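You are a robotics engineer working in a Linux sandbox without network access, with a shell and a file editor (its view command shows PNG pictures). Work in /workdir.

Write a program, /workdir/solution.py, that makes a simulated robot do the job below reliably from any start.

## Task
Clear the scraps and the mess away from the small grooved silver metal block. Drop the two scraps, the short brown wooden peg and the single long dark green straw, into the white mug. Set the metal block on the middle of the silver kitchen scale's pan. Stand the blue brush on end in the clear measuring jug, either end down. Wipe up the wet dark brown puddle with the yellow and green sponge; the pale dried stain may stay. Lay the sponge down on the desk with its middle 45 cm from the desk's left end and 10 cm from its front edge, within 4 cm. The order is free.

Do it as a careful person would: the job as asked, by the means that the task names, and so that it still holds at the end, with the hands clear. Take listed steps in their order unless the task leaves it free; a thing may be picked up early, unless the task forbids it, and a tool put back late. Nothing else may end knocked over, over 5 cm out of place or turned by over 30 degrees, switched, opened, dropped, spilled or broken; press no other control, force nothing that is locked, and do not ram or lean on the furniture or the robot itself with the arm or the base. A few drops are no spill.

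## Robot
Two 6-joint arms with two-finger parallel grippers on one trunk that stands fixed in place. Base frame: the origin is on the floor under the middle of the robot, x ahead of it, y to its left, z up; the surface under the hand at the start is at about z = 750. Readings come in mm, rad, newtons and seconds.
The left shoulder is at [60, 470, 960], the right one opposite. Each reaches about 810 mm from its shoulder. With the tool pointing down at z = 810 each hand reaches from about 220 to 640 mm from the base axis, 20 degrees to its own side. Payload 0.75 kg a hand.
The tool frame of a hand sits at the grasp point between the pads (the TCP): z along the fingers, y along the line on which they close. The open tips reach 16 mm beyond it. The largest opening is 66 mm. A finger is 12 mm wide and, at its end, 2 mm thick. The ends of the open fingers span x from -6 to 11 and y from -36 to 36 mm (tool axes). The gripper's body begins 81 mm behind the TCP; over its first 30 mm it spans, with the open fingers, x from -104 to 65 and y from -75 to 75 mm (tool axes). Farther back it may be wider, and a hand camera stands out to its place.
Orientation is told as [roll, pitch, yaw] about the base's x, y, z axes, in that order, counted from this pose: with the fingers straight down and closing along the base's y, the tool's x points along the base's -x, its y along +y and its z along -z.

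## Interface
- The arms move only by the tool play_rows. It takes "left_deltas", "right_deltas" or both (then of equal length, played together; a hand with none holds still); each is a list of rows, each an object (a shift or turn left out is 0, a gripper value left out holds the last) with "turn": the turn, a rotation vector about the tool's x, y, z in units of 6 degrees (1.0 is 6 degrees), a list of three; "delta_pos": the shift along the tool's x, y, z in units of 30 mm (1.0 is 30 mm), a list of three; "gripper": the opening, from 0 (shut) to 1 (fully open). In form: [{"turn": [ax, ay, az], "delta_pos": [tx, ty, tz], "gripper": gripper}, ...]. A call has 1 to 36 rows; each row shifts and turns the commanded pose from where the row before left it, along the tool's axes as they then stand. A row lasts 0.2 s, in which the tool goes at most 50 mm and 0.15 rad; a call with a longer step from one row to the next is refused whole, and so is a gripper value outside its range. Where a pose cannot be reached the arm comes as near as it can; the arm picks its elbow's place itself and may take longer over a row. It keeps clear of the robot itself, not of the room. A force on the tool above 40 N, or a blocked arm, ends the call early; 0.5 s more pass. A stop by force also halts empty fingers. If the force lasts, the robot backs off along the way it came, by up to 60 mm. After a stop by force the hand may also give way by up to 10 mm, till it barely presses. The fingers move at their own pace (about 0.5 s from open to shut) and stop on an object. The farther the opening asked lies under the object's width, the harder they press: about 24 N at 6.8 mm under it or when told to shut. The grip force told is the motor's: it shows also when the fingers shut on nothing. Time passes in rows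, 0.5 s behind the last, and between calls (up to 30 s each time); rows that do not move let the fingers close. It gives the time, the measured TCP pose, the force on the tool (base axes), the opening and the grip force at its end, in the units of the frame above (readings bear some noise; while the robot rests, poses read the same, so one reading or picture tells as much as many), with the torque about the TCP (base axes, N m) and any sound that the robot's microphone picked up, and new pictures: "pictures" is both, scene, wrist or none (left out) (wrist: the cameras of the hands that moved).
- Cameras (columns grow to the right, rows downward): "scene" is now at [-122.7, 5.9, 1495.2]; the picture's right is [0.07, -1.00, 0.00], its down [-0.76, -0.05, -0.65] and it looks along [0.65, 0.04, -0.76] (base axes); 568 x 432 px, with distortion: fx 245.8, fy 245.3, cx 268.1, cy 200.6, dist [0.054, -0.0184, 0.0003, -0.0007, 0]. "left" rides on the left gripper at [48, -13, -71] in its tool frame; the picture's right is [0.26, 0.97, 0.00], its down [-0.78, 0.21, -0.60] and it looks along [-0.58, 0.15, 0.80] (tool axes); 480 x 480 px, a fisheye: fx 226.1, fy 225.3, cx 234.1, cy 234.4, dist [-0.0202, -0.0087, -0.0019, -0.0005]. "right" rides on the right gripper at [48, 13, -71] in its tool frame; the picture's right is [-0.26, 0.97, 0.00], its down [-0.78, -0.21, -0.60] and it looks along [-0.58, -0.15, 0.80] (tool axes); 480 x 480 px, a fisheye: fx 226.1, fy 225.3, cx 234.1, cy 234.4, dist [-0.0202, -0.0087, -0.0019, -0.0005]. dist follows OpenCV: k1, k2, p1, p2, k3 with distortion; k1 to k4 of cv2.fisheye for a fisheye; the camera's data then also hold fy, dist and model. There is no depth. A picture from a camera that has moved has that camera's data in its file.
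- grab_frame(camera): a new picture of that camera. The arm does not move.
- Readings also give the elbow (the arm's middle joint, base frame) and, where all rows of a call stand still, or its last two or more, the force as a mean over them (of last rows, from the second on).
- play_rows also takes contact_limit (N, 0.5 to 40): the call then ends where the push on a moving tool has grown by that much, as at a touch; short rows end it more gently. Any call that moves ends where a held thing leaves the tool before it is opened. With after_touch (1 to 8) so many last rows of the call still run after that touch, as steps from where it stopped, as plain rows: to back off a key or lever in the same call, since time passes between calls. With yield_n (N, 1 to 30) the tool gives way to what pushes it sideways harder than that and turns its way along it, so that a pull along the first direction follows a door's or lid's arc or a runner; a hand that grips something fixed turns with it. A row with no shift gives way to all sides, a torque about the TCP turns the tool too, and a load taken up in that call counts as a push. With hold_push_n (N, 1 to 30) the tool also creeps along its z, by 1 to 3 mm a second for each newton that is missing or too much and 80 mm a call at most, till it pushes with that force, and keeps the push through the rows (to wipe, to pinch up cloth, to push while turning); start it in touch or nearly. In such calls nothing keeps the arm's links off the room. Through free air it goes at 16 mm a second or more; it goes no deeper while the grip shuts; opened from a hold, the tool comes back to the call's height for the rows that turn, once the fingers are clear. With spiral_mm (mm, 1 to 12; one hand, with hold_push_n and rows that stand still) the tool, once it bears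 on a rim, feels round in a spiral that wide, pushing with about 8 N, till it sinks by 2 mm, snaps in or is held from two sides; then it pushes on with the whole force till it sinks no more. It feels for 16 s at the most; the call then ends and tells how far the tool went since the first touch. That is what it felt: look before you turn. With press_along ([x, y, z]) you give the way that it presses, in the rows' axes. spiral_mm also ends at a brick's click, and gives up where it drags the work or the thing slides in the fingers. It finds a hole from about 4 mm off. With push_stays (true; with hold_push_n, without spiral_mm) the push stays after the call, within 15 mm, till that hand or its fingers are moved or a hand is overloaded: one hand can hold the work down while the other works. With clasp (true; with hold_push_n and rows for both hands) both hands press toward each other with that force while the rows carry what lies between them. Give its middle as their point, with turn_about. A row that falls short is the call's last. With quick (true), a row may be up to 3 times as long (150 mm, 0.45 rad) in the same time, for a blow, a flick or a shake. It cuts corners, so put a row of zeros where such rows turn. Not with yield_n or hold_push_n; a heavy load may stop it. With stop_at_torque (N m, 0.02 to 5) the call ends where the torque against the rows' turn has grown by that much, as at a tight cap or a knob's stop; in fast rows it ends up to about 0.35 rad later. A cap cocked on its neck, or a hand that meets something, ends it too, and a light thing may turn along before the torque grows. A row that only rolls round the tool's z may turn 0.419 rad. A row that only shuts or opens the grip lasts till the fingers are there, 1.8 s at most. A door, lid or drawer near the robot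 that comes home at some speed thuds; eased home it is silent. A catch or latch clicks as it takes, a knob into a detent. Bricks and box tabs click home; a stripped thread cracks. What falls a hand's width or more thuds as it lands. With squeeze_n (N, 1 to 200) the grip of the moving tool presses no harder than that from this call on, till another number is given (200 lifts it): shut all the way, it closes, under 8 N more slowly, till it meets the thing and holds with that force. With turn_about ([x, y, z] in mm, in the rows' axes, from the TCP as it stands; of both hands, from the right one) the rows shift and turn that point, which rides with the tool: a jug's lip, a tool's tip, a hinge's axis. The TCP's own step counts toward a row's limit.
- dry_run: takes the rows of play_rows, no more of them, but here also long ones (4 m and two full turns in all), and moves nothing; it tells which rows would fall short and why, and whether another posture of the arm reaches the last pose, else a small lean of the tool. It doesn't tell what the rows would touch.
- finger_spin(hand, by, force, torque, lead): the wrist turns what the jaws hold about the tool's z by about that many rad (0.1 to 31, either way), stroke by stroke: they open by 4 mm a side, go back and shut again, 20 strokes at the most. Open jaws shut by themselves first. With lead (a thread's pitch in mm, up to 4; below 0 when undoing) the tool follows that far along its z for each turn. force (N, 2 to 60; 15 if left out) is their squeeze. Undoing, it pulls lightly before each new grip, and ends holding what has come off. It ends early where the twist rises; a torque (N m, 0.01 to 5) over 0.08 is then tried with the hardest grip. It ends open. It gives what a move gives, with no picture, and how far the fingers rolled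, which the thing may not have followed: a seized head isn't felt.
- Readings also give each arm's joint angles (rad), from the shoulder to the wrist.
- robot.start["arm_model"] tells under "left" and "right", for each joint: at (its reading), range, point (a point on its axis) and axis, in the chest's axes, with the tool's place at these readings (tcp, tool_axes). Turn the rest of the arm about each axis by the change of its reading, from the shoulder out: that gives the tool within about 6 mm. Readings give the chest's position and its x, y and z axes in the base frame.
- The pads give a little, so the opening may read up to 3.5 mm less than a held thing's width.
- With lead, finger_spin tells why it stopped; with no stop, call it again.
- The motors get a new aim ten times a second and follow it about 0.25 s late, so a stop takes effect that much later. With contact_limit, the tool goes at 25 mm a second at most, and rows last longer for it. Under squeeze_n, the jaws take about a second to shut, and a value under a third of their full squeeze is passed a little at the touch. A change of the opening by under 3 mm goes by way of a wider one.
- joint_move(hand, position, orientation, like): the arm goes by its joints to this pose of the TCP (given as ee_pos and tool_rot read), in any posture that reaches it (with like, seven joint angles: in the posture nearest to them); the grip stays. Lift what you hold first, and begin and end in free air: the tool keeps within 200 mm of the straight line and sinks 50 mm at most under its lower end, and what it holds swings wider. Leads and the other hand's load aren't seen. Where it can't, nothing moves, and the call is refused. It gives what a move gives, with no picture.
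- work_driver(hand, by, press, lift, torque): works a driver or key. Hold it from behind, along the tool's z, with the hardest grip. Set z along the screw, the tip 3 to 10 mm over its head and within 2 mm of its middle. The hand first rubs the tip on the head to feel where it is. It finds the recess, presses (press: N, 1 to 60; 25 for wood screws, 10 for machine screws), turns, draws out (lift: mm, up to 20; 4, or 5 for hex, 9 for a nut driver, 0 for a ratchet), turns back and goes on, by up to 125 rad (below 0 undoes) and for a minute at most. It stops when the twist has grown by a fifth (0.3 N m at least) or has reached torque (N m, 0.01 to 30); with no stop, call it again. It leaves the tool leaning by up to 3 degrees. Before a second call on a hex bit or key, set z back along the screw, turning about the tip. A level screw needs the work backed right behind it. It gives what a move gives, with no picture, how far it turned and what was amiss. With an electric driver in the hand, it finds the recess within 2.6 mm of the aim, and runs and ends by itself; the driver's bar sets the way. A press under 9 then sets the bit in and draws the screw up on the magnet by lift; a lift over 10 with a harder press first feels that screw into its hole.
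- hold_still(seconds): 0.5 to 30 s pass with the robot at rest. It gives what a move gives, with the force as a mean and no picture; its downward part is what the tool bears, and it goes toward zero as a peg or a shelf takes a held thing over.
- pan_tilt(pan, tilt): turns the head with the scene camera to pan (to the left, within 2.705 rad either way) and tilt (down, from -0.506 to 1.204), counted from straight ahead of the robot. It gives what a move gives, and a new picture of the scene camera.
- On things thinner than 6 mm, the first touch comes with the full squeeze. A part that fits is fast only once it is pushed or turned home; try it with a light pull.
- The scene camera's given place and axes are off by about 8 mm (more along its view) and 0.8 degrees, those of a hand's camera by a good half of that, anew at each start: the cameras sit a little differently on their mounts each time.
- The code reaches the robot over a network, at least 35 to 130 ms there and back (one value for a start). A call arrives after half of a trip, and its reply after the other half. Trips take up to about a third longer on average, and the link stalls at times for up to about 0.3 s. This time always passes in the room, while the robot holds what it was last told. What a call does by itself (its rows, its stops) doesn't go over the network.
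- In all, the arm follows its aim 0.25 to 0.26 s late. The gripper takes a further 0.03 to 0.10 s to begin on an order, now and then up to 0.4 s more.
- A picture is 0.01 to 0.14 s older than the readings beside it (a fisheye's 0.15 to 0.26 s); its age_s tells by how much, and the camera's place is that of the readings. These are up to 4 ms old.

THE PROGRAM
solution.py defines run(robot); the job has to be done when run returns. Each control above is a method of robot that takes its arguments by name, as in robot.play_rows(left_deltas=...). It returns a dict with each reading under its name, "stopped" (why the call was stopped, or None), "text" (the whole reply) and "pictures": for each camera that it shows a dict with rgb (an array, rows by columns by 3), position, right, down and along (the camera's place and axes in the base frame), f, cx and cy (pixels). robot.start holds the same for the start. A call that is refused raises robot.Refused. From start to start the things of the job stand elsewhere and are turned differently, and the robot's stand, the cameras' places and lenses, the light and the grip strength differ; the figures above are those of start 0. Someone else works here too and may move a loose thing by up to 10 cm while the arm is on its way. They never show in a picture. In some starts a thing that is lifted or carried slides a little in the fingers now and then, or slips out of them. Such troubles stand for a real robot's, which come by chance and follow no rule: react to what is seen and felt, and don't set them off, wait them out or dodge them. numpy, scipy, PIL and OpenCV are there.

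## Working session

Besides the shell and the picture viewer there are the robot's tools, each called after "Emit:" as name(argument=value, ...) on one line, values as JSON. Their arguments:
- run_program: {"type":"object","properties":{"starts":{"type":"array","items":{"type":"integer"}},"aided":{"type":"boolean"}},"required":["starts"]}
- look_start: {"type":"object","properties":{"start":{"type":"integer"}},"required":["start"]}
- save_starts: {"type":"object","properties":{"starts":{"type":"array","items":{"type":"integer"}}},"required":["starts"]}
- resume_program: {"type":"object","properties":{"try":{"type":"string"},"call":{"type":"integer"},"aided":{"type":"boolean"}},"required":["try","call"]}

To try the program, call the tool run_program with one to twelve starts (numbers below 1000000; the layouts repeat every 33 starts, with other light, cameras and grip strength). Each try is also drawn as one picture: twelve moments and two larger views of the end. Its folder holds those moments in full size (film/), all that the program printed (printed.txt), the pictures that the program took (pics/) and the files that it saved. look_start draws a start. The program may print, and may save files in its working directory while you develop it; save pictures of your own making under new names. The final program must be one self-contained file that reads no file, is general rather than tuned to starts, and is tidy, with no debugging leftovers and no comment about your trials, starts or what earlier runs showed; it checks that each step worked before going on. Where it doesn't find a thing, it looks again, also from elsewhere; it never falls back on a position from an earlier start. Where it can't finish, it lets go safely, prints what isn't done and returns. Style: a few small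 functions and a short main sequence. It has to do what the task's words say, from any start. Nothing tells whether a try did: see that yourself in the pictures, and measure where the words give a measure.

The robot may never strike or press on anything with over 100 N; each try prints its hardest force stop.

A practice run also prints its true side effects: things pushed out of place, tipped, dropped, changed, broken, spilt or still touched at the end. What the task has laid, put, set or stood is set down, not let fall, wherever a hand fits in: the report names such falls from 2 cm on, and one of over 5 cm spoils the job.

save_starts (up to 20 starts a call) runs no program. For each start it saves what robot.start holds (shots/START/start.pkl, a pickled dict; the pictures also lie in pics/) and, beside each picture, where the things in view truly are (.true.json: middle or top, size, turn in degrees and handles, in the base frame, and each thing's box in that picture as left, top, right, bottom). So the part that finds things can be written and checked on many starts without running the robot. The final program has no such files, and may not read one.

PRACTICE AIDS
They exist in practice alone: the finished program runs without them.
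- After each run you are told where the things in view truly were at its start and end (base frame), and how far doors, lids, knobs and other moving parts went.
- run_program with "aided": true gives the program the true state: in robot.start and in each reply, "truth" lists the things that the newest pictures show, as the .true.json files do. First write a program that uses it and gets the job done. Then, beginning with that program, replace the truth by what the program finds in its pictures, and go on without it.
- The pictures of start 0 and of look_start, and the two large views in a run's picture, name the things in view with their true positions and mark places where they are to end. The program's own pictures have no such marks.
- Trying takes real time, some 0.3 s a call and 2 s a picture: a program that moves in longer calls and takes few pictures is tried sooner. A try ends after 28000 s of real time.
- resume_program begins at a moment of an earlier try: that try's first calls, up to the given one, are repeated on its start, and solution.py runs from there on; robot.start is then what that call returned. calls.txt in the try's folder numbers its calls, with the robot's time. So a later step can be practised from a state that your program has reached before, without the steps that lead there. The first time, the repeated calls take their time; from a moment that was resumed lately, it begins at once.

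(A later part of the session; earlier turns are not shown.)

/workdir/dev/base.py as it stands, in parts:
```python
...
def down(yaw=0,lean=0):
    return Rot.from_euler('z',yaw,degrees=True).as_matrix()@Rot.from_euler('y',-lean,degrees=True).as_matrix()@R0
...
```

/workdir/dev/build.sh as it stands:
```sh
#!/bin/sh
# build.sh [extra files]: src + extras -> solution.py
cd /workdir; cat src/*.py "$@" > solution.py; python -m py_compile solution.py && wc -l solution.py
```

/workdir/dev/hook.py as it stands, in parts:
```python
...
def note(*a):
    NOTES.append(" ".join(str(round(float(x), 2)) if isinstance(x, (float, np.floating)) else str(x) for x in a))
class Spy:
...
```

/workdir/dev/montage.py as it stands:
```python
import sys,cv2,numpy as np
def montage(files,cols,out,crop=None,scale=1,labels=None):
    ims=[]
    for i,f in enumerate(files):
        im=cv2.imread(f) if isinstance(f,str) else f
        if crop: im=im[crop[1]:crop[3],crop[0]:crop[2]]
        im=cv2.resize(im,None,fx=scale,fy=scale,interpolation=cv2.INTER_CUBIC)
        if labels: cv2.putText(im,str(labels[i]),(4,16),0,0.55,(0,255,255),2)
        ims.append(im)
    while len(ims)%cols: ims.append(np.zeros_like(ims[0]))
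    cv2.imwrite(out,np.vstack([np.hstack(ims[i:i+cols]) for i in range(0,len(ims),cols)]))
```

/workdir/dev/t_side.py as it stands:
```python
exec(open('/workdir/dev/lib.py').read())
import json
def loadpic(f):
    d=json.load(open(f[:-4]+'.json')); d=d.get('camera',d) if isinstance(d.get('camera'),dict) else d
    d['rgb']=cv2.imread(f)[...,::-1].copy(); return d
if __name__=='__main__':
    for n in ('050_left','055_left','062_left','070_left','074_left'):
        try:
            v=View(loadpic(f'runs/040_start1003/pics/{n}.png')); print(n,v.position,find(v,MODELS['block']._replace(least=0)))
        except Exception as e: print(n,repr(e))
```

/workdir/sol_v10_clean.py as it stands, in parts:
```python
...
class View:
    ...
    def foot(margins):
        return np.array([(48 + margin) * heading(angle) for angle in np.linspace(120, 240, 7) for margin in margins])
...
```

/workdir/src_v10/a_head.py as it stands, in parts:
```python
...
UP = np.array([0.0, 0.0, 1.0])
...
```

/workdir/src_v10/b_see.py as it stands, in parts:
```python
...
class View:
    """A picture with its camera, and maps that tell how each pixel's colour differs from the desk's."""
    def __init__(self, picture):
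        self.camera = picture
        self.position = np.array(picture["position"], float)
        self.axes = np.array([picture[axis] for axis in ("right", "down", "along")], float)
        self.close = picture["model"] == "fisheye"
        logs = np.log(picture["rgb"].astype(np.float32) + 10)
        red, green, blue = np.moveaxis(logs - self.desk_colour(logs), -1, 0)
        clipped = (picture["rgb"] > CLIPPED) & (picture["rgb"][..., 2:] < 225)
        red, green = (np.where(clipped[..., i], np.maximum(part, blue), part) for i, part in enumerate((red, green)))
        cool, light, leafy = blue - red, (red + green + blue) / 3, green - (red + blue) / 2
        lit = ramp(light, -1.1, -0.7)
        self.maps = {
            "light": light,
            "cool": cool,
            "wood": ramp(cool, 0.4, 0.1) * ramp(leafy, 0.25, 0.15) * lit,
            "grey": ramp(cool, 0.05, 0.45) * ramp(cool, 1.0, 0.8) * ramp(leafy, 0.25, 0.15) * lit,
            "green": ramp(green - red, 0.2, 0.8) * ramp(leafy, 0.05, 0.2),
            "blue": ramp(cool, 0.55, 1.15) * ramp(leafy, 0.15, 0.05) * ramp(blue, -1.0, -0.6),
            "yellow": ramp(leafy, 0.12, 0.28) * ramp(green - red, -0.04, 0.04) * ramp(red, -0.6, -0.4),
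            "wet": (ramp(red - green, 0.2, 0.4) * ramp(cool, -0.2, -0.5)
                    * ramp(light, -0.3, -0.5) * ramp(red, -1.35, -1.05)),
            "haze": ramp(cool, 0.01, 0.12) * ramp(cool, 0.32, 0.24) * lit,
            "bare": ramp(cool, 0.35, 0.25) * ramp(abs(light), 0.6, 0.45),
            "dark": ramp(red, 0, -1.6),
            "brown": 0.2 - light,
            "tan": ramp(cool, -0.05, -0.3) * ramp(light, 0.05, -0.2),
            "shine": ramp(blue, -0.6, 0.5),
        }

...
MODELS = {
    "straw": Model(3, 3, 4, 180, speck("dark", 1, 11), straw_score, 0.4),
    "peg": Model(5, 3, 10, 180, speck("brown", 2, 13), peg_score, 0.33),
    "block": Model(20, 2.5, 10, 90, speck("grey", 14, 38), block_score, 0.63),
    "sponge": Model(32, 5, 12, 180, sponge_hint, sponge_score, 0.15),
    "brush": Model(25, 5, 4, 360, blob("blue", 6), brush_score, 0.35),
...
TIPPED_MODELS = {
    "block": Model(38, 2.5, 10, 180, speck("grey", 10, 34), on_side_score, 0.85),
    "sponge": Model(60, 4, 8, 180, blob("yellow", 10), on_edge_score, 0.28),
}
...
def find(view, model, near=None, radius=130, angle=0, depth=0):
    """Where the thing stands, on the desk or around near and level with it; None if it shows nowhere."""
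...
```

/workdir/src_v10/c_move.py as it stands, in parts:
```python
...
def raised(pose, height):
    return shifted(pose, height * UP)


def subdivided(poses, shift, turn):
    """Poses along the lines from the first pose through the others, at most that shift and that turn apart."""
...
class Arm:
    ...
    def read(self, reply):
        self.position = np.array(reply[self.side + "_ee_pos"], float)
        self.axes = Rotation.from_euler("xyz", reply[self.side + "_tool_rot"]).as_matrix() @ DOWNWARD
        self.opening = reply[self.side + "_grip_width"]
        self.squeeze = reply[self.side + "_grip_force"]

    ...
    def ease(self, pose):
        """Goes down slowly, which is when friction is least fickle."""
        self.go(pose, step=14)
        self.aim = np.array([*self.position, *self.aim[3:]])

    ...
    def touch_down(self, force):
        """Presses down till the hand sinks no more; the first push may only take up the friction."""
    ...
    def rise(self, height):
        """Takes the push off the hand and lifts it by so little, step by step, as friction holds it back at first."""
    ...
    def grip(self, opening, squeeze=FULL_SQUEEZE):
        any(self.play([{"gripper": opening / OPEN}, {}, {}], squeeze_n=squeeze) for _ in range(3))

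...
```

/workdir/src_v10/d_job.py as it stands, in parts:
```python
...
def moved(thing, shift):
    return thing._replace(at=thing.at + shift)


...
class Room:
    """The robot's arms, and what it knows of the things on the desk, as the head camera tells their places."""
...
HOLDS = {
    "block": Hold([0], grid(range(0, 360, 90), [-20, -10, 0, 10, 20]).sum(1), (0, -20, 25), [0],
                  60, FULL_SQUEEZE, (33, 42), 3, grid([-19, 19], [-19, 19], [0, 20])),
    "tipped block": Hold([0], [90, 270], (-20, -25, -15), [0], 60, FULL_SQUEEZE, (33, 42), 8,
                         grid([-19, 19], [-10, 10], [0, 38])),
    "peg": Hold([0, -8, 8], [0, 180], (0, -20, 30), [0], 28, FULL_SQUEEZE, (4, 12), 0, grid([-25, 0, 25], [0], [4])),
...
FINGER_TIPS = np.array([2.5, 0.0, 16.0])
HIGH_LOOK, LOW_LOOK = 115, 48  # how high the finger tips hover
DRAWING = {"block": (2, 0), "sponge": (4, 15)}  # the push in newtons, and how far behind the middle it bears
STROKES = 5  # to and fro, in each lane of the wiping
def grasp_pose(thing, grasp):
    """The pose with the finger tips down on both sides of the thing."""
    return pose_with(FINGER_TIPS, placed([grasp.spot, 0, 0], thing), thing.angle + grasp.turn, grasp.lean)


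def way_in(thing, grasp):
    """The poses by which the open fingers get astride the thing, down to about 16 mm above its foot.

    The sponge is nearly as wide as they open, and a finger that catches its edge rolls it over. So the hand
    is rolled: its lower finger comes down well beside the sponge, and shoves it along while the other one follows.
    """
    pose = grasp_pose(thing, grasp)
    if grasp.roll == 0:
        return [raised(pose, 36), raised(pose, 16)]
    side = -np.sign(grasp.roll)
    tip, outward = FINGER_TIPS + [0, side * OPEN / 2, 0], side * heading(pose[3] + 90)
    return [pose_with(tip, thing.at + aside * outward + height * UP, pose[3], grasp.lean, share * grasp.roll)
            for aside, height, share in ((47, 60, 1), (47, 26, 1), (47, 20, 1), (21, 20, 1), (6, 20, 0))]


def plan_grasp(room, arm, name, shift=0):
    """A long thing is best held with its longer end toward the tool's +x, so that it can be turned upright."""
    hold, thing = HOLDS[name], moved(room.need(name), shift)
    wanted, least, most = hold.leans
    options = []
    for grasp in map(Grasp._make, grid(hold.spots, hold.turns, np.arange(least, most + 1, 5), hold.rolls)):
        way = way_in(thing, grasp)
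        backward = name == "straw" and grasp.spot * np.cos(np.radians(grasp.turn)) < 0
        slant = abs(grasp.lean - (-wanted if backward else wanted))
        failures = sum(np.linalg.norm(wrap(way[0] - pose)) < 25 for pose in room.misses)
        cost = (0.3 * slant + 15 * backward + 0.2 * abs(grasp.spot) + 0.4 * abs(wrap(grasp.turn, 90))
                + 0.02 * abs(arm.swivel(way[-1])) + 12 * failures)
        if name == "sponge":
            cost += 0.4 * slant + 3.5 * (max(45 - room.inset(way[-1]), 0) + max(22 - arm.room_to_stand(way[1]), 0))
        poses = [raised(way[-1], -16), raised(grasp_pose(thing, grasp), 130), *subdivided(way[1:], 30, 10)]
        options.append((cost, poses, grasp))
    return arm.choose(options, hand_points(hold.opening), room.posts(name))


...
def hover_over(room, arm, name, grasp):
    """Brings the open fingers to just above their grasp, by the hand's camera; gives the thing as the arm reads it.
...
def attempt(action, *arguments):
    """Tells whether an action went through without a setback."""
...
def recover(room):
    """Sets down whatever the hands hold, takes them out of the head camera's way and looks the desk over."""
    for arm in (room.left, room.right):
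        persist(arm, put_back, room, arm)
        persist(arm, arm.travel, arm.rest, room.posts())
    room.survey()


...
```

```bash
cd /workdir; cat dev/lib.py | head -20; sed -i 's/"yellow": ramp(leafy, 0.12, 0.28) \* ramp(green - red, -0.04, 0.04)/"yellow": ramp(leafy, 0.09, 0.2) * ramp(green - red, -0.05, 0.02)/' src/b_see.py; grep -n '"yellow": ' src/b_see.py
cat > dev/t_yel3.py <<'EOF'
exec(open('/workdir/dev/t_side.py').read().split("if __name__")[0])
from multiprocessing import Pool
np.set_printoptions(precision=0,suppress=True)
def one(f):
    v=View(loadpic(f)); a=find(v,MODELS['sponge']._replace(least=-9)); b=find(v,TIPPED_MODELS['sponge']._replace(least=-9))
    return f"{f[5:]} flat {a.at[:2]} {round(a.angle)} {a.score:.2f} edge {b.at[:2]} {round(b.angle)} {b.score:.2f} yshare {np.mean(v.maps['yellow']>.5):.3f}"
fs=[f'runs/050_start990/pics/{n}.png' for n in ('171_scene','176_left','180_left','214_scene','216_left','225_scene','229_left','234_left','239_left')]
for d in sorted(glob.glob('runs/04[07]_*')+glob.glob('runs/050_*')):
    s=sorted(glob.glob(d+'/pics/*scene.png')); l=sorted(glob.glob(d+'/pics/*left.png')); fs+=[s[1],s[-1],l[-1]]
fs+=sorted(glob.glob('runs/039_start146/pics/*[et].png'))[2:12]
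with Pool(4) as p: print('\n'.join(p.map(one,fs)))
EOF
time python dev/t_yel3.py
```

```text
import glob,sys,os,pickle,time
os.chdir('/workdir'); sys.path.insert(0,'/workdir/dev')
import geo
from montage import montage
for f in sorted(glob.glob('/workdir/src/*.py')): exec(compile(open(f).read(),f,'exec'))
np.set_printoptions(precision=1,suppress=True,linewidth=220)
NAMES={'straw':'long drinking straw','peg':'dowel','block':'aluminium offcut','sponge':'sponge','scale':'kitchen scale pan','brush':'dish brush','mug':'mug','jug':'measuring jug'}
def true_pose(T,name):
    if name=='puddle': return np.array(T['desk front strip']['top'])-[340,-450,0]+[280,280,0],0
    if name=='corner': return np.array(T['desk front strip']['top'])-[340,-450,0]+[210,500,0],0
    t=T[NAMES[name]]; c=np.array(t.get('centre',t.get('top')),float); a=t.get('yaw',0)
    if name in('straw','peg'): a+=90
    if name=='scale': c=c-[18,0,0]; a=0
    if name=='mug': c=c-19*heading(a)
    if name=='jug': c=c-14.5*heading(a)
    if name=='sponge':
        k=np.array(t['corners']); d=k[1]-k[0]; a=bearing(d)+(0 if np.hypot(*d[:2])>75 else 90)
    return c,a
27:            "yellow": ramp(leafy, 0.09, 0.2) * ramp(green - red, -0.05, 0.02) * ramp(red, -0.6, -0.4),
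050_start990/pics/171_scene.png flat [387. 448.] -5 0.38 edge [351. 404.] -8 0.40 yshare 0.000
050_start990/pics/176_left.png flat [392. 460.] -9 0.49 edge [370. 422.] -33 0.01 yshare 0.000
050_start990/pics/180_left.png flat [385. 455.] -8 0.45 edge [378. 418.] -21 0.01 yshare 0.000
050_start990/pics/214_scene.png flat [389. 410.] -9 0.11 edge [375. 430.] -12 0.40 yshare 0.001
050_start990/pics/216_left.png flat [374. 474.] 81 0.24 edge [389. 444.] -11 0.98 yshare 0.017
050_start990/pics/225_scene.png flat [370. 382.] -9 0.53 edge [ 663. -333.] 73 0.09 yshare 0.002
050_start990/pics/229_left.png flat [369. 394.] -11 0.49 edge [337. 381.] -102 0.00 yshare 0.046
050_start990/pics/234_left.png flat [380. 398.] -11 0.52 edge [ 674. -332.] -60 0.03 yshare 0.034
050_start990/pics/239_left.png flat [390. 398.] -11 0.51 edge [ 632. -259.] -66 0.03 yshare 0.045
040_start1001/pics/004_scene.png flat [516. 392.] -67 0.35 edge [458. 362.] -65 0.51 yshare 0.000
040_start1001/pics/272_scene.png flat [311.  55.] -58 0.52 edge [268.  46.] -55 0.35 yshare 0.000
040_start1001/pics/196_left.png flat [509. 390.] -68 0.35 edge [490. 449.] 61 0.05 yshare 0.000
040_start1003/pics/004_scene.png flat [413. 390.] 31 0.39 edge [347. 358.] -70 0.32 yshare 0.000
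040_start1003/pics/324_scene.png flat [311.   4.] -18 0.49 edge [262.  21.] 74 0.15 yshare 0.000
040_start1003/pics/321_left.png flat [311.  26.] -25 0.34 edge [350.  86.] -25 0.14 yshare 0.000
040_start1006/pics/003_scene.png flat [419. 507.] -44 0.32 edge [374. 463.] -48 0.55 yshare 0.000
040_start1006/pics/269_scene.png flat [296. 101.] -60 0.48 edge [253.  87.] -55 0.35 yshare 0.000
040_start1006/pics/206_left.png flat [419. 506.] -41 0.38 edge [376. 536.] -40 0.13 yshare 0.002
040_start1020/pics/003_scene.png flat [289. 444.] 80 0.39 edge [254. 387.] -8 0.31 yshare 0.000
040_start1020/pics/400_scene.png flat [314. 112.] -55 0.42 edge [272.  96.] -54 0.38 yshare 0.000
040_start1020/pics/338_left.png flat [274. 448.] 81 0.57 edge [523.  59.] 28 0.03 yshare 0.000
047_start1014/pics/003_scene.png flat [338. 448.] 0 0.45 edge [303. 402.] -3 0.42 yshare 0.000
047_start1014/pics/305_scene.png flat [320.  67.] -58 0.51 edge [277.  54.] -56 0.35 yshare 0.000
047_start1014/pics/239_left.png flat [333. 425.] -1 0.58 edge [291. 424.] -50 0.00 yshare 0.000
047_start1015/pics/003_scene.png flat [368. 462.] -82 0.40 edge [320. 426.] -81 0.32 yshare 0.000
047_start1015/pics/312_scene.png flat [315.  61.] -57 0.53 edge [272.  49.] -57 0.38 yshare 0.000
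047_start1015/pics/250_left.png flat [355. 453.] -81 0.60 edge [322. 501.] -24 0.05 yshare 0.000
047_start1016/pics/003_scene.png flat [489. 462.] 11 0.32 edge [419. 436.] -68 0.32 yshare 0.000
047_start1016/pics/276_scene.png flat [326. 102.] -54 0.48 edge [283.  86.] -55 0.41 yshare 0.000
047_start1016/pics/208_left.png flat [482. 466.] 10 0.59 edge [452. 435.] -45 0.14 yshare 0.003
047_start1017/pics/004_scene.png flat [506. 406.] 11 0.33 edge [438. 370.] -81 0.09 yshare 0.000
047_start1017/pics/254_scene.png flat [301.  22.] -30 0.50 edge [263.  11.] -29 0.19 yshare 0.000
047_start1017/pics/172_left.png flat [502. 399.] 11 0.61 edge [514. 370.] -6 0.01 yshare 0.000
047_start1018/pics/003_scene.png flat [496. 460.] -24 0.34 edge [447. 417.] -21 0.51 yshare 0.000
047_start1018/pics/324_scene.png flat [325.  84.] -14 0.51 edge [265.  74.] 72 0.17 yshare 0.000
047_start1018/pics/274_left.png flat [285. 261.] 46 0.66 edge [274. 226.] -44 0.01 yshare 0.000
050_start1005/pics/004_scene.png flat [402. 422.] 15 0.42 edge [334. 396.] -70 0.27 yshare 0.000
050_start1005/pics/283_scene.png flat [367.  49.] -58 0.49 edge [321.  38.] -57 0.36 yshare 0.000
050_start1005/pics/281_left.png flat [350.  51.] -60 0.55 edge [ 683. -337.] -53 0.21 yshare 0.000
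050_start1019/pics/003_scene.png flat [330. 459.] -30 0.39 edge [288. 414.] -30 0.44 yshare 0.000
050_start1019/pics/298_scene.png flat [318.  52.] -61 0.47 edge [273.  42.] -74 0.27 yshare 0.000
050_start1019/pics/295_left.png flat [303.  39.] -59 0.43 edge [ 669. -312.] -47 0.19 yshare 0.000
050_start1021/pics/003_scene.png flat [487. 451.] -11 0.39 edge [442. 405.] -11 0.48 yshare 0.000
050_start1021/pics/278_scene.png flat [320. 102.] -53 0.52 edge [277.  88.] -52 0.33 yshare 0.000
050_start1021/pics/276_left.png flat [309.  99.] -54 0.67 edge [ 656. -285.] -50 0.22 yshare 0.000
050_start1022/pics/003_scene.png flat [268. 393.] 43 0.46 edge [229. 340.] -43 0.30 yshare 0.000
050_start1022/pics/251_scene.png flat [293.  43.] -55 0.49 edge [250.  34.] -50 0.31 yshare 0.000
050_start1022/pics/248_left.png flat [307.  64.] -61 0.61 edge [ 603. -313.] 10 0.09 yshare 0.000
050_start990/pics/003_scene.png flat [386. 448.] -5 0.38 edge [351. 404.] -8 0.41 yshare 0.000
050_start990/pics/341_scene.png flat [369. 382.] -9 0.53 edge [325. 369.] -102 0.00 yshare 0.002
050_start990/pics/338_left.png flat [390. 398.] -11 0.50 edge [ 638. -275.] -66 0.03 yshare 0.044
039_start146/pics/269_scene.png flat [338. 460.] -63 0.37 edge [293. 422.] -63 0.39 yshare 0.000
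039_start146/pics/274_left.png flat [340. 461.] -62 0.57 edge [ 722. -323.] -48 0.21 yshare 0.000
039_start146/pics/277_left.png flat [336. 460.] -63 0.56 edge [ 725. -339.] -46 0.34 yshare 0.000
039_start146/pics/310_scene.png flat [298. 442.] -56 0.18 edge [308. 443.] -57 0.50 yshare 0.001
039_start146/pics/312_left.png flat [334. 476.] 35 0.19 edge [316. 445.] -57 0.79 yshare 0.013
039_start146/pics/319_scene.png flat [354. 474.] -57 0.37 edge [310. 435.] -51 0.46 yshare 0.000
039_start146/pics/324_left.png flat [355. 481.] -56 0.69 edge [382. 454.] 15 0.01 yshare 0.000
039_start146/pics/327_left.png flat [351. 479.] -57 0.67 edge [385. 440.] 33 0.05 yshare 0.000
039_start146/pics/369_scene.png flat [443. 142.] -58 0.12 edge [391. 142.] -10 0.34 yshare 0.001
039_start146/pics/392_scene.png flat [323. 117.] -47 0.44 edge [282.  98.] -48 0.35 yshare 0.000
real	0m34.543s
user	0m57.167s
sys	0m10.433s
```

```bash
cd /workdir; cat > dev/x17.py <<'EOF'

def peek(room, arm, tag):
    r = room.robot.grab_frame(camera="left")
    tips = arm.position + np.array([[2.5, 33, 16], [2.5, -33, 16]]) @ arm.axes.T
    note(f"#{Spy.n}", tag, "tips", tips[0], tips[1], "aim", arm.aim[3:], [(t["centre"], t.get("tilt")) for t in r.get("truth", []) if t["name"] == "sponge"])
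def get_astride(room, arm, name, grasp):
    thing = hover_over(room, arm, name, grasp)
    arm.grip(HOLDS[name].opening)
    high, low, *shoving = way_in(thing, grasp)
    arm.ease(high)
    arm.ease(low)
    if shoving:
        arm.touch_down(2); peek(room, arm, "touched")
        arm.rise(20)
        way = [raised(pose, arm.aim[2] - shoving[0][2]) for pose in subdivided(shoving, 7, 4)]
        for i, pose in enumerate(way):
            arm.ease(pose)
            if i in (3, 7, len(way) - 1): peek(room, arm, f"shove {i}")
    arm.touch_down(4); peek(room, arm, "down")
    return moved(thing, (arm.position - grasp_pose(thing, grasp)[:3]) * UP)
def _run(robot):
    room = Room(robot); recover(room)
    for _ in range(2):
        if attempt(fetch_sponge, room): break
        recover(room)
    room.left.rise(30); peek(room, room.left, "lifted")
EOF
sh dev/build.sh dev/hook.py dev/x17.py
```

```text
1451 solution.py
```

Emit:
run_program(starts=[990,1019], aided=true)

```text
start 990: the program ran to its end; ended at 184 s after 113 calls; force stops 0; side effects: sponge is still touched; picture: runs/051_start990/film.png
truly, at the start (base frame, mm): dowel middle [364.0, 25.0, 754.0], turned -90.0 degrees; mug middle [418.0, 259.0, 797.0], turned -177.0 degrees; long drinking straw middle [319.0, 218.0, 753.0], turned 20.0 degrees; aluminium offcut middle [362.0, 82.0, 760.0], turned 8.0 degrees; kitchen scale pan top [398.0, -110.0, 768.0], turned -90.0 degrees; dish brush middle [240.0, 60.0, 770.0], turned -90.0 degrees; measuring jug middle [521.0, 88.0, 822.0], turned -107.0 degrees; sponge middle [395.0, 453.0, 766.0]; desk front strip top [340.0, -450.0, 750.0], turned -90.0 degrees; dial middle [540.0, 250.0, 798.0], turned to 0.0 degrees (shut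 0.0, open 355.0); function key middle [514.0, -392.0, 770.0], slid to -0.0 (shut 0.0, open 3.0); alt key middle [522.0, -415.0, 770.0], slid to -0.0 (shut 0.0, open 3.0); control key middle [505.0, -368.0, 770.0], slid to -0.0 (shut 0.0, open 3.0)
truly, at the end (base frame, mm): dowel middle [364.0, 25.0, 754.0], turned -90.0 degrees; mug middle [418.0, 259.0, 797.0], turned -177.0 degrees; long drinking straw middle [319.0, 218.0, 753.0], turned 20.0 degrees; aluminium offcut middle [362.0, 82.0, 760.0], turned 8.0 degrees; kitchen scale pan top [398.0, -110.0, 768.0], turned -90.0 degrees; dish brush middle [240.0, 60.0, 770.0], turned -90.0 degrees; measuring jug middle [521.0, 88.0, 822.0], turned -107.0 degrees; sponge middle [370.0, 406.0, 799.0]; desk front strip top [340.0, -450.0, 750.0], turned -90.0 degrees; dial middle [540.0, 250.0, 798.0], turned to 0.0 degrees (shut 0.0, open 355.0); kitchen timer middle [540.0, 250.0, 767.0], turned -90.0 degrees; teaspoon middle [680.0, 380.0, 757.0], turned -20.0 degrees; short stirring straw middle [688.0, 262.0, 794.0], turned -90.0 degrees; short stirring straw middle [688.0, 238.0, 794.0], turned -90.0 degrees; straw pot middle [700.0, 250.0, 780.0], turned -90.0 degrees; short stirring straw middle [712.0, 262.0, 794.0], turned -90.0 degrees
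truly, parts that move: dial turns from 0 (shut) to 355 (open) degrees: 0 at the start, 0 to 0 on the way, 0 at the end; function key slides from 0 (shut) to 3 (open) mm: -0 at the start, -0 to -0 on the way, -0 at the end; alt key slides from 0 (shut) to 3 (open) mm: -0 at the start, -0 to -0 on the way, -0 at the end; control key slides from 0 (shut) to 3 (open) mm: -0 at the start, -0 to -0 on the way, -0 at the end; shift key slides from 0 (shut) to 3 (open) mm: -0 at the start, -0 to -0 on the way, -0 at the end; letter z key slides from 0 (shut) to 3 (open) mm: -0 at the start, -0 to -0 on the way, -0 at the end; kitchen scale tare button slides from 0 (shut) to 2 (open) mm: -0 at the start, -0 to -0 on the way, -0 at the end; letter x key slides from 0 (shut) to 3 (open) mm: -0 at the start, -0 to -0 on the way, -0 at the end
#45 the fingers missed the sponge

start 1019: the program ran to its end; ended at 67 s after 47 calls; force stops 0; side effects: sponge is still touched; sponge was laid on the spill, not wiped over it; picture: runs/051_start1019/film.png
truly, at the start (base frame, mm): dowel middle [364.0, 25.0, 754.0], turned -90.0 degrees; mug middle [482.0, 354.0, 797.0], turned -14.0 degrees; long drinking straw middle [319.0, 218.0, 753.0], turned 20.0 degrees; aluminium offcut middle [308.0, 85.0, 760.0], turned -146.0 degrees; kitchen scale pan top [398.0, -110.0, 768.0], turned -90.0 degrees; dish brush middle [240.0, 60.0, 770.0], turned -90.0 degrees; measuring jug middle [505.0, 89.0, 822.0], turned 170.0 degrees; sponge middle [326.0, 452.0, 766.0]; desk front strip top [340.0, -450.0, 750.0], turned -90.0 degrees; dial middle [540.0, 250.0, 798.0], turned to 0.0 degrees (shut 0.0, open 355.0); kitchen timer middle [540.0, 250.0, 767.0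], turned -90.0 degrees; function key middle [514.0, -392.0, 770.0], slid to -0.0 (shut 0.0, open 3.0)
truly, at the end (base frame, mm): dowel middle [364.0, 25.0, 754.0], turned -90.0 degrees; mug middle [482.0, 354.0, 797.0], turned -14.0 degrees; long drinking straw middle [319.0, 218.0, 753.0], turned 20.0 degrees; aluminium offcut middle [308.0, 85.0, 760.0], turned -146.0 degrees; kitchen scale pan top [398.0, -110.0, 768.0], turned -90.0 degrees; dish brush middle [240.0, 60.0, 770.0], turned -90.0 degrees; measuring jug middle [505.0, 89.0, 822.0], turned 170.0 degrees; sponge middle [310.0, 423.0, 801.0]; desk front strip top [340.0, -450.0, 750.0], turned -90.0 degrees; dial middle [540.0, 250.0, 798.0], turned to 0.0 degrees (shut 0.0, open 355.0); kitchen timer middle [540.0, 250.0, 767.0], turned -90.0 degrees; teaspoon middle [680.0, 380.0, 757.0], turned -20.0 degrees; control key middle [505.0, -368.0, 770.0], slid to -0.0 (shut 0.0, open 3.0); function key middle [514.0, -392.0, 770.0], slid to -0.0 (shut 0.0, open 3.0); alt key middle [522.0, -415.0, 770.0], slid to -0.0 (shut 0.0, open 3.0); kitchen scale tare button middle [294.0, -165.0, 769.0], slid to -0.0 (shut 0.0, open 2.0)
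truly, parts that move: dial turns from 0 (shut) to 355 (open) degrees: 0 at the start, 0 to 0 on the way, 0 at the end; function key slides from 0 (shut) to 3 (open) mm: -0 at the start, -0 to -0 on the way, -0 at the end; control key slides from 0 (shut) to 3 (open) mm: -0 at the start, -0 to -0 on the way, -0 at the end; alt key slides from 0 (shut) to 3 (open) mm: -0 at the start, -0 to -0 on the way, -0 at the end; shift key slides from 0 (shut) to 3 (open) mm: -0 at the start, -0 to -0 on the way, -0 at the end; kitchen scale tare button slides from 0 (shut) to 2 (open) mm: -0 at the start, -0 to -0 on the way, -0 at the end; letter z key slides from 0 (shut) to 3 (open) mm: -0 at the start, -0 to -0 on the way, -0 at the end; letter x key slides from 0 (shut) to 3 (open) mm: -0 at the start, -0 to -0 on the way, -0 at the end
```

```bash
cd /workdir; ls -ld --time-style=full-iso runs/051*/film.png runs/050*/film.png; grep -v "sfind" runs/051_start990/notes.txt | cut -c1-220; echo; grep -v "sfind" runs/051_start1019/notes.txt | cut -c1-220; ls runs/051_start990/pics | grep png | tr '\n' ' '; python - <<'EOF'
import glob,cv2,sys
sys.path.insert(0,'dev')
from montage import montage
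fs=sorted(glob.glob('runs/051_start990/pics/*left.png'))[2:8]
montage([cv2.imread(f) for f in fs],3,'view/m.png',labels=[f[-12:] for f in fs])
EOF
```

```text
-rw-r--r-- 1 agent agent 1204192 1970-01-01 00:00:00.000000000 +0000 runs/050_start1005/film.png
-rw-r--r-- 1 agent agent 1193151 1970-01-01 00:00:00.000000000 +0000 runs/050_start1019/film.png
-rw-r--r-- 1 agent agent 1205898 1970-01-01 00:00:00.000000000 +0000 runs/050_start1021/film.png
-rw-r--r-- 1 agent agent 1213128 1970-01-01 00:00:00.000000000 +0000 runs/050_start1022/film.png
-rw-r--r-- 1 agent agent 1225147 1970-01-01 00:00:00.000000000 +0000 runs/050_start990/film.png
-rw-r--r-- 1 agent agent 1182884 1970-01-01 00:00:00.000000000 +0000 runs/051_start1019/film.png
-rw-r--r-- 1 agent agent 1179619 1970-01-01 00:00:00.000000000 +0000 runs/051_start990/film.png
   #3 wet 191 [253. 252.] [298. 300.]
#3 SURVEY t 5.4 ['block', 'brush', 'peg', 'sponge', 'straw'] wet 191
   plan left 38.47 [384.7 420.5 770.2  -5.6   5.    0. ] room 18.54 [  0.   0.   5. -28.]
   plan right -inf [391.4 419.9 768.2  -5.6 -20.    0. ] room 13.0 [  0.   0. -20. -28.]
   plan left 38.47 [384.7 420.5 770.2  -5.6   5.    0. ] room 18.54 [  0.   0.   5. -28.]
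   plan right -inf [391.4 419.9 768.2  -5.6 -20.    0. ] room 13.0 [  0.   0. -20. -28.]
   plan left 38.47 [384.7 420.5 770.2  -5.6   5.    0. ] room 18.54 [  0.   0.   5. -28.]
   #8 wfind OPEN_TIPS NONE [ 5.7  0.1 17.9] 0.0 0.2 d [5.7 0.1]
   #8 wfind sponge  [387.1 456.9 759. ] -8.0 0.74 d [0.8 9.4]
   #11 wfind OPEN_TIPS NONE [ 7.2  0.9 14. ] 0.0 0.19 d [7.2 0.9]
   #11 wfind sponge  [384.7 456.8 761. ] -8.6 0.79 d [-2.3 -0.1]
#20 touch left [391.4 482.8 777.9] load low 763.69
#21 touched tips [393.7 504.  748. ] [384.9 446.7 779.4] aim [ -8.6   5.  -28. ] [([395.0, 453.0, 766.0], None)]
#28 shove 3 tips [387.  478.1 768.8] [378.8 421.  800.9] aim [ -8.6   5.  -28. ] [([395.0, 441.0, 766.0], None)]
#33 shove 7 tips [385.7 469.6 766.8] [376.6 406.  781.7] aim [ -8.6   5.  -12. ] [([395.0, 435.0, 766.0], None)]
#37 shove 10 tips [385.5 462.4 769.6] [375.8 397.1 770.5] aim [-8.6  5.   0. ] [([395.0, 432.0, 768.0], None)]
#39 touch left [385.2 428.9 780.8] load low 764.63
#40 down tips [389.3 461.5 764.3] [379.4 396.3 764.9] aim [-8.6  5.   0. ] [([397.0, 432.0, 766.0], None)]
   #44 soft grip 19.4 [379.  430.5 795.1]
PRINT #45 the fingers missed the sponge
   #48 wet 192 [253. 252.] [298. 300.]
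#48 SURVEY t 71.1 ['block', 'brush', 'peg', 'sponge', 'straw'] wet 192
   #50 wfind OPEN_TIPS NONE [ 7.6  2.4 10.7] 0.0 0.25 d [7.6 2.4]
   #51 wfind sponge  [395.6 412.8 750. ] -3.0 0.52 d [16.  12.8]
   plan left -23.69 [380.2 373.  770.2  -1.    5.    0. ] room -7.79 [  0.   0.   5. -28.]
   plan right -inf [387.  372.9 768.2  -1.  -20.    0. ] room -16.5 [  0.   0. -20. -28.]
   DRAW sponge 41.73 [379.1 397.5 793.  259.    0.    0. ] [-22.5  39.    0. ]
   #55 wfind OPEN_TIPS NONE [9.5 3.1 9.2] 0.0 0.27 d [9.5 3.1]
   #55 wfind sponge  [398.6 414.4 759. ] -2.2 0.68 d [19.  14.4]
   #58 wfind OPEN_TIPS NONE [9.6 3.1 9.2] 0.0 0.32 d [9.6 3.1]
   #58 wfind sponge  [399.  415.8 759. ] -3.6 0.71 d [19.3 15.8]
   #61 wfind OPEN_TIPS NONE [ 8.1  7.9 11.9] 0.0 0.23 d [8.1 7.9]
   #61 wfind sponge  [397.  416.1 759.6] -2.6 0.59 d [-1.9  0.3]
#66 touch left [403.9 400.3 790. ] load low 773.98
   #71 wet 192 [253. 252.] [298. 300.]
#71 SURVEY t 123.2 ['block', 'brush', 'peg', 'sponge', 'straw'] wet 192
   plan left 34.43 [360.8 403.4 770.2   1.6   5.    0. ] room 14.91 [  0.   0.   5. -28.]
   plan right -inf [367.6 403.6 768.2   1.6 -20.    0. ] room 2.59 [  0.   0. -20. -28.]
   plan left 34.43 [360.8 403.4 770.2   1.6   5.    0. ] room 14.91 [  0.   0.   5. -28.]
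   plan right -inf [367.6 403.6 768.2   1.6 -20.    0. ] room 2.59 [  0.   0. -20. -28.]
   plan left 34.43 [360.8 403.4 770.2   1.6   5.    0. ] room 14.91 [  0.   0.   5. -28.]
   #76 wfind OPEN_TIPS NONE [ 5.8 -0.3 17.9] 0.0 0.2 d [ 5.8 -0.3]
   #76 wfind sponge  [358.1 438.5 759. ] -0.0 0.73 d [-0.9  8.1]
   #79 wfind OPEN_TIPS NONE [ 8.1  0.9 12.2] 0.0 0.27 d [8.1 0.9]
   #79 wfind sponge  [356.7 437.7 760.5] -0.4 0.8 d [-1.4 -0.8]
#88 touch left [360.9 462.8 778.9] load low 764.71
#89 touched tips [360.  484.  748.9] [359.7 426.1 780.5] aim [ -0.4   5.  -28. ] [([367.0, 437.0, 766.0], None)]
#96 shove 3 tips [356.2 458.6 769.3] [356.3 400.8 801.1] aim [ -0.4   5.  -28. ] [([370.0, 423.0, 766.0], None)]
#101 shove 7 tips [355.6 450.  767.8] [355.8 385.7 782.7] aim [ -0.4   5.  -12. ] [([371.0, 418.0, 766.0], None)]
#105 shove 10 tips [360.9 443.1 774.1] [360.9 377.1 775. ] aim [-0.4  5.   0. ] [([375.0, 415.0, 770.0], None)]
#107 touch left [364.  408.9 777.5] load low 761.34
#108 down tips [363.2 441.7 761. ] [362.7 375.7 761.7] aim [-0.4  5.   0. ] [([376.0, 413.0, 770.0], None)]
   #111 soft grip 32.8 [360.4 410.  790.6]
#111 PICKED sponge left w 32.8 5.7 offset [-2.7  7.1]
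   plan left 8.91 [308.8  38.7 778.2 -79.7   5.    0. ] room 5.77 
#113 lifted tips [356.6 443.5 805.1] [356.5 377.5 805.1] aim [-0.4  5.   0. ] [([369.0, 406.0, 799.0], None)]
cpu 31.96

   #3 wet 209 [262. 261.] [310. 312.]
#3 SURVEY t 5.2 ['block', 'brush', 'peg', 'sponge', 'straw'] wet 209
   plan left 39.94 [318.1 435.1 770.2 -30.    5.    0. ] room 24.91 [  0.   0.   5. -28.]
   plan right -inf [323.9 431.7 768.2 -30.  -20.    0. ] room -26.27 [  0.   0. -20. -28.]
   plan left 39.94 [318.1 435.1 770.2 -30.    5.    0. ] room 24.91 [  0.   0.   5. -28.]
   plan right -inf [323.9 431.7 768.2 -30.  -20.    0. ] room -26.27 [  0.   0. -20. -28.]
   plan left 39.94 [318.1 435.1 770.2 -30.    5.    0. ] room 24.91 [  0.   0.   5. -28.]
   #8 wfind OPEN_TIPS NONE [ 1.1 -3.8 10.2] 0.0 0.25 d [ 1.1 -3.8]
   #8 wfind sponge  [320.2 449.5 759. ] -27.0 0.74 d [-10.4  -9.5]
   #11 wfind OPEN_TIPS NONE [-0.6 -5.  14.5] 0.0 0.17 d [-0.6 -5. ]
   #11 wfind sponge  [318.2 452.1 759.7] -26.4 0.75 d [-2.   2.6]
#20 touch left [333.1 475.5 781.5] load low 767.28
#21 touched tips [341.8 494.9 751.6] [315.9 443.  783. ] aim [-26.4   5.  -28. ] [([326.0, 452.0, 766.0], None)]
#28 shove 3 tips [327.8 470.2 771.4] [302.1 418.7 803.7] aim [-26.4   5.  -28. ] [([320.0, 435.0, 766.0], None)]
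#33 shove 7 tips [323.8 464.8 771. ] [295.3 407.2 786.1] aim [-26.4   5.  -12. ] [([318.0, 429.0, 766.0], None)]
#37 shove 10 tips [320.3 457.7 772.4] [291.2 398.5 773.1] aim [-26.4   5.    0. ] [([317.0, 425.0, 767.0], None)]
#41 touch left [310.6 426.7 767.4] load low 751.23
#42 down tips [324.6 456.5 751.2] [295.1 397.5 751.3] aim [-26.4   5.    0. ] [([317.0, 423.0, 766.0], None)]
   #45 soft grip 42.5 [303.3 427.1 780.6]
#45 PICKED sponge left w 42.5 6.4 offset [-12.9  -6.3]
   plan left -0.06 [319.   55.5 778.2 -77.8   5.    0. ] room 2.78 
#47 lifted tips [312.7 458.  796. ] [283.4 398.8 797.1] aim [-26.4   5.    0. ] [([310.0, 423.0, 801.0], None)]
cpu 7.34
000_left.png 000_right.png 000_scene.png 003_scene.png 009_left.png 013_left.png 027_left.png 035_left.png 040_left.png 045_left.png 049_left.png 059_scene.png 062_left.png 068_left.png 072_left.png 075_left.png 088_scene.png 094_left.png 098_left.png 110_left.png 118_left.png 123_left.png 127_left.png 131_left.png 137_left.png 
```

View /workdir/view/m.png

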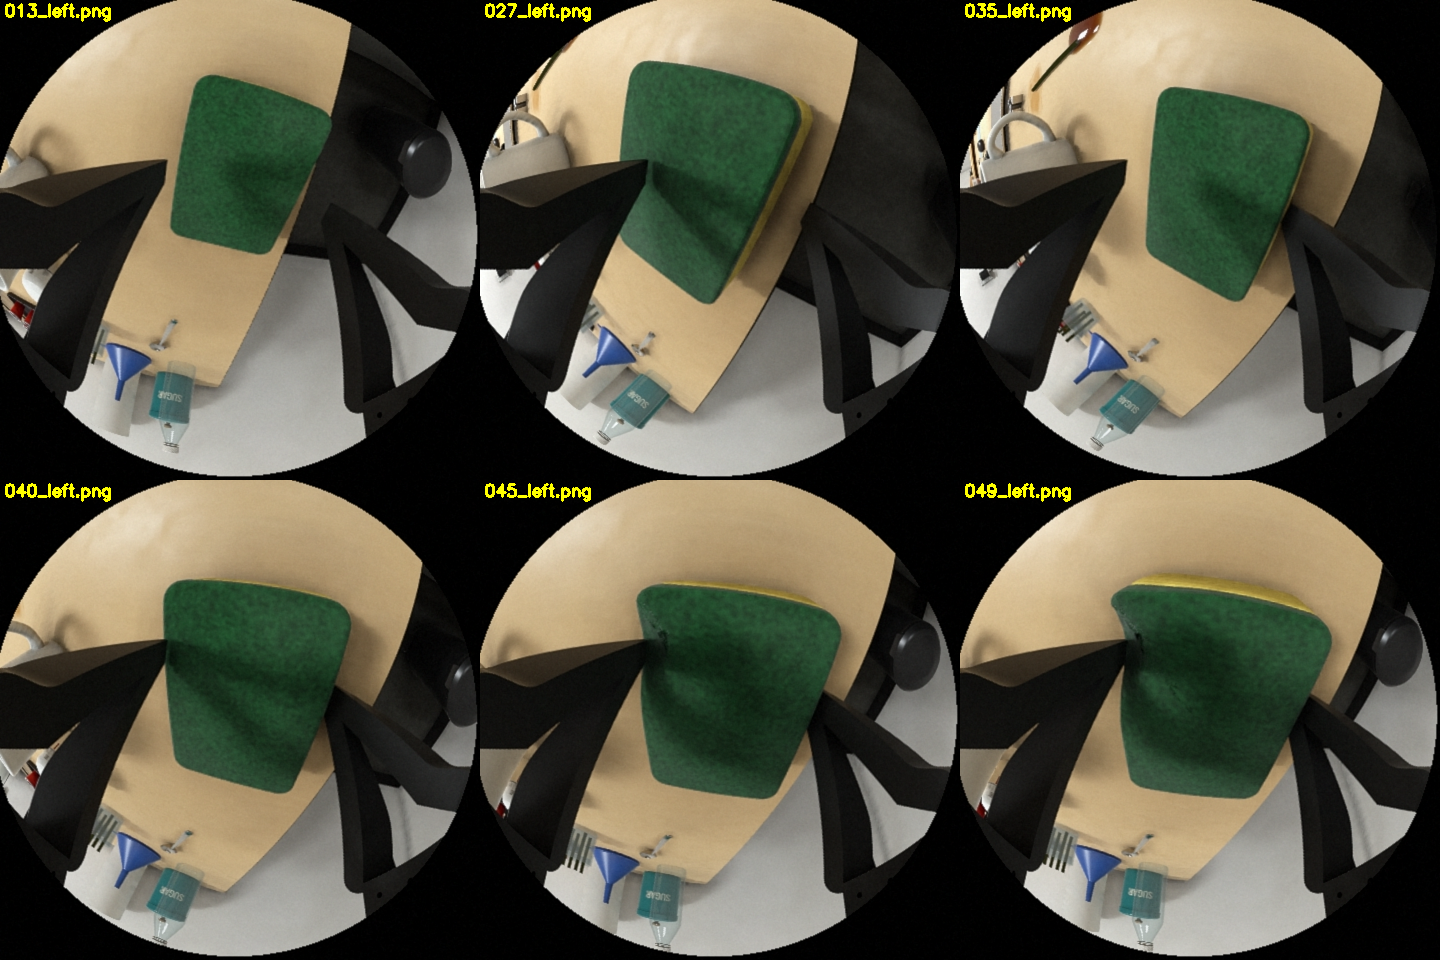

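```bash
cd /workdir; python - <<'EOF'
p='src/d_job.py'; s=open(p).read()
a='''            for aside, height, share in ((47, 60, 1), (47, 26, 1), (47, 20, 1), (21, 20, 1), (6, 20, 0))]'''
b='''            for aside, height, share in ((47, 60, 1), (47, 26, 1), (47, SHOVING, 1), (21, SHOVING, 1), (6, SHOVING, 0))]'''
assert a in s; s=s.replace(a,b)
a='''        arm.rise(20)
'''
assert s.count(a)==1; s=s.replace(a,'''        arm.rise(SHOVING)
''')
a='''HIGH_LOOK, LOW_LOOK = 115, 48  # how high the finger tips hover
'''
assert a in s; s=s.replace(a,a+'''SHOVING = 25  # how high a finger tip shoves the sponge: just under its top, so that the other finger passes it upright
''')
s=s.replace("get astride the thing, down to about 16 mm above its foot.","get astride the thing, down to a little above its foot.")
a='''poses = [raised(way[-1], -16), raised(grasp_pose'''
assert a in s; s=s.replace(a,'''poses = [raised(way[-1], -21 if grasp.roll else -16), raised(grasp_pose''')
a='''        poses = [raised(way[-1], -21 if grasp.roll else -16), raised(grasp_pose(thing, grasp), 130), *subdivided(way[1:], 30, 10)]
'''
b='''        down = grasp_pose(thing, grasp)
        poses = [raised(way[-1], down[2] - way[-1][2]), raised(down, 130), *subdivided(way[1:], 30, 10)]
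'''
assert a in s; s=s.replace(a,b)
open(p,'w').write(s)
EOF
sh dev/build.sh; awk 'length>120' solution.py; diff sol_v10_clean.py solution.py; sed -n '/__main__/,$p' dev/fake.py | head -20
```

```text
1361 solution.py
78c78
<             "yellow": ramp(leafy, 0.12, 0.28) * ramp(green - red, -0.04, 0.04) * ramp(red, -0.6, -0.4),
---
>             "yellow": ramp(leafy, 0.09, 0.2) * ramp(green - red, -0.05, 0.02) * ramp(red, -0.6, -0.4),
837a838
> SHOVING = 25  # how high a finger tip shoves the sponge: just under its top, so that the other finger passes it upright
848c849
<     """The poses by which the open fingers get astride the thing, down to about 16 mm above its foot.
---
>     """The poses by which the open fingers get astride the thing, down to a little above its foot.
859c860
<             for aside, height, share in ((47, 60, 1), (47, 26, 1), (47, 20, 1), (21, 20, 1), (6, 20, 0))]
---
>             for aside, height, share in ((47, 60, 1), (47, 26, 1), (47, SHOVING, 1), (21, SHOVING, 1), (6, SHOVING, 0))]
876c877,878
<         poses = [raised(way[-1], -16), raised(grasp_pose(thing, grasp), 130), *subdivided(way[1:], 30, 10)]
---
>         down = grasp_pose(thing, grasp)
>         poses = [raised(way[-1], down[2] - way[-1][2]), raised(down, 130), *subdivided(way[1:], 30, 10)]
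922c924
<         arm.rise(20)
---
>         arm.rise(SHOVING)
if __name__=='__main__':
    from multiprocessing import Pool
    with Pool(2) as p:
        for l in p.imap(go,[int(a) for a in sys.argv[1:]] or range(33)): print(l,flush=True)
```

```bash
cd /workdir; timeout 100 python dev/fake.py 0 1 2 3 4 5 2>&1 | tail -8; sh dev/build.sh; cp solution.py sol_v11_clean.py; rm -rf src_v11; cp -r src src_v11
```

```text
 0 calls 186 t 287 cpu 3 margin (15, 2, 13, '-') rate (12, 78, 'straw') ['#186 All done.']
 1 calls 189 t 299 cpu 5 margin (12, 2, 13, '-') rate (12, 120, '-') ['#189 All done.']
 2 calls 186 t 287 cpu 3 margin (11, 2, 13, '-') rate (15, 69, 'straw') ['#186 All done.']
 3 calls 198 t 300 cpu 7 margin (12, 2, 36, '-') rate (18, 1, '-') ['drag125 sponge', '#198 All done.']
 4 calls 186 t 283 cpu 3 margin (10, 2, 13, '-') rate (21, 1, '-') ['#186 All done.']
 5 calls 210 t 318 cpu 5 margin (10, 2, 37, '-') rate (13, 93, 'straw') ['#210 All done.']
1361 solution.py
```

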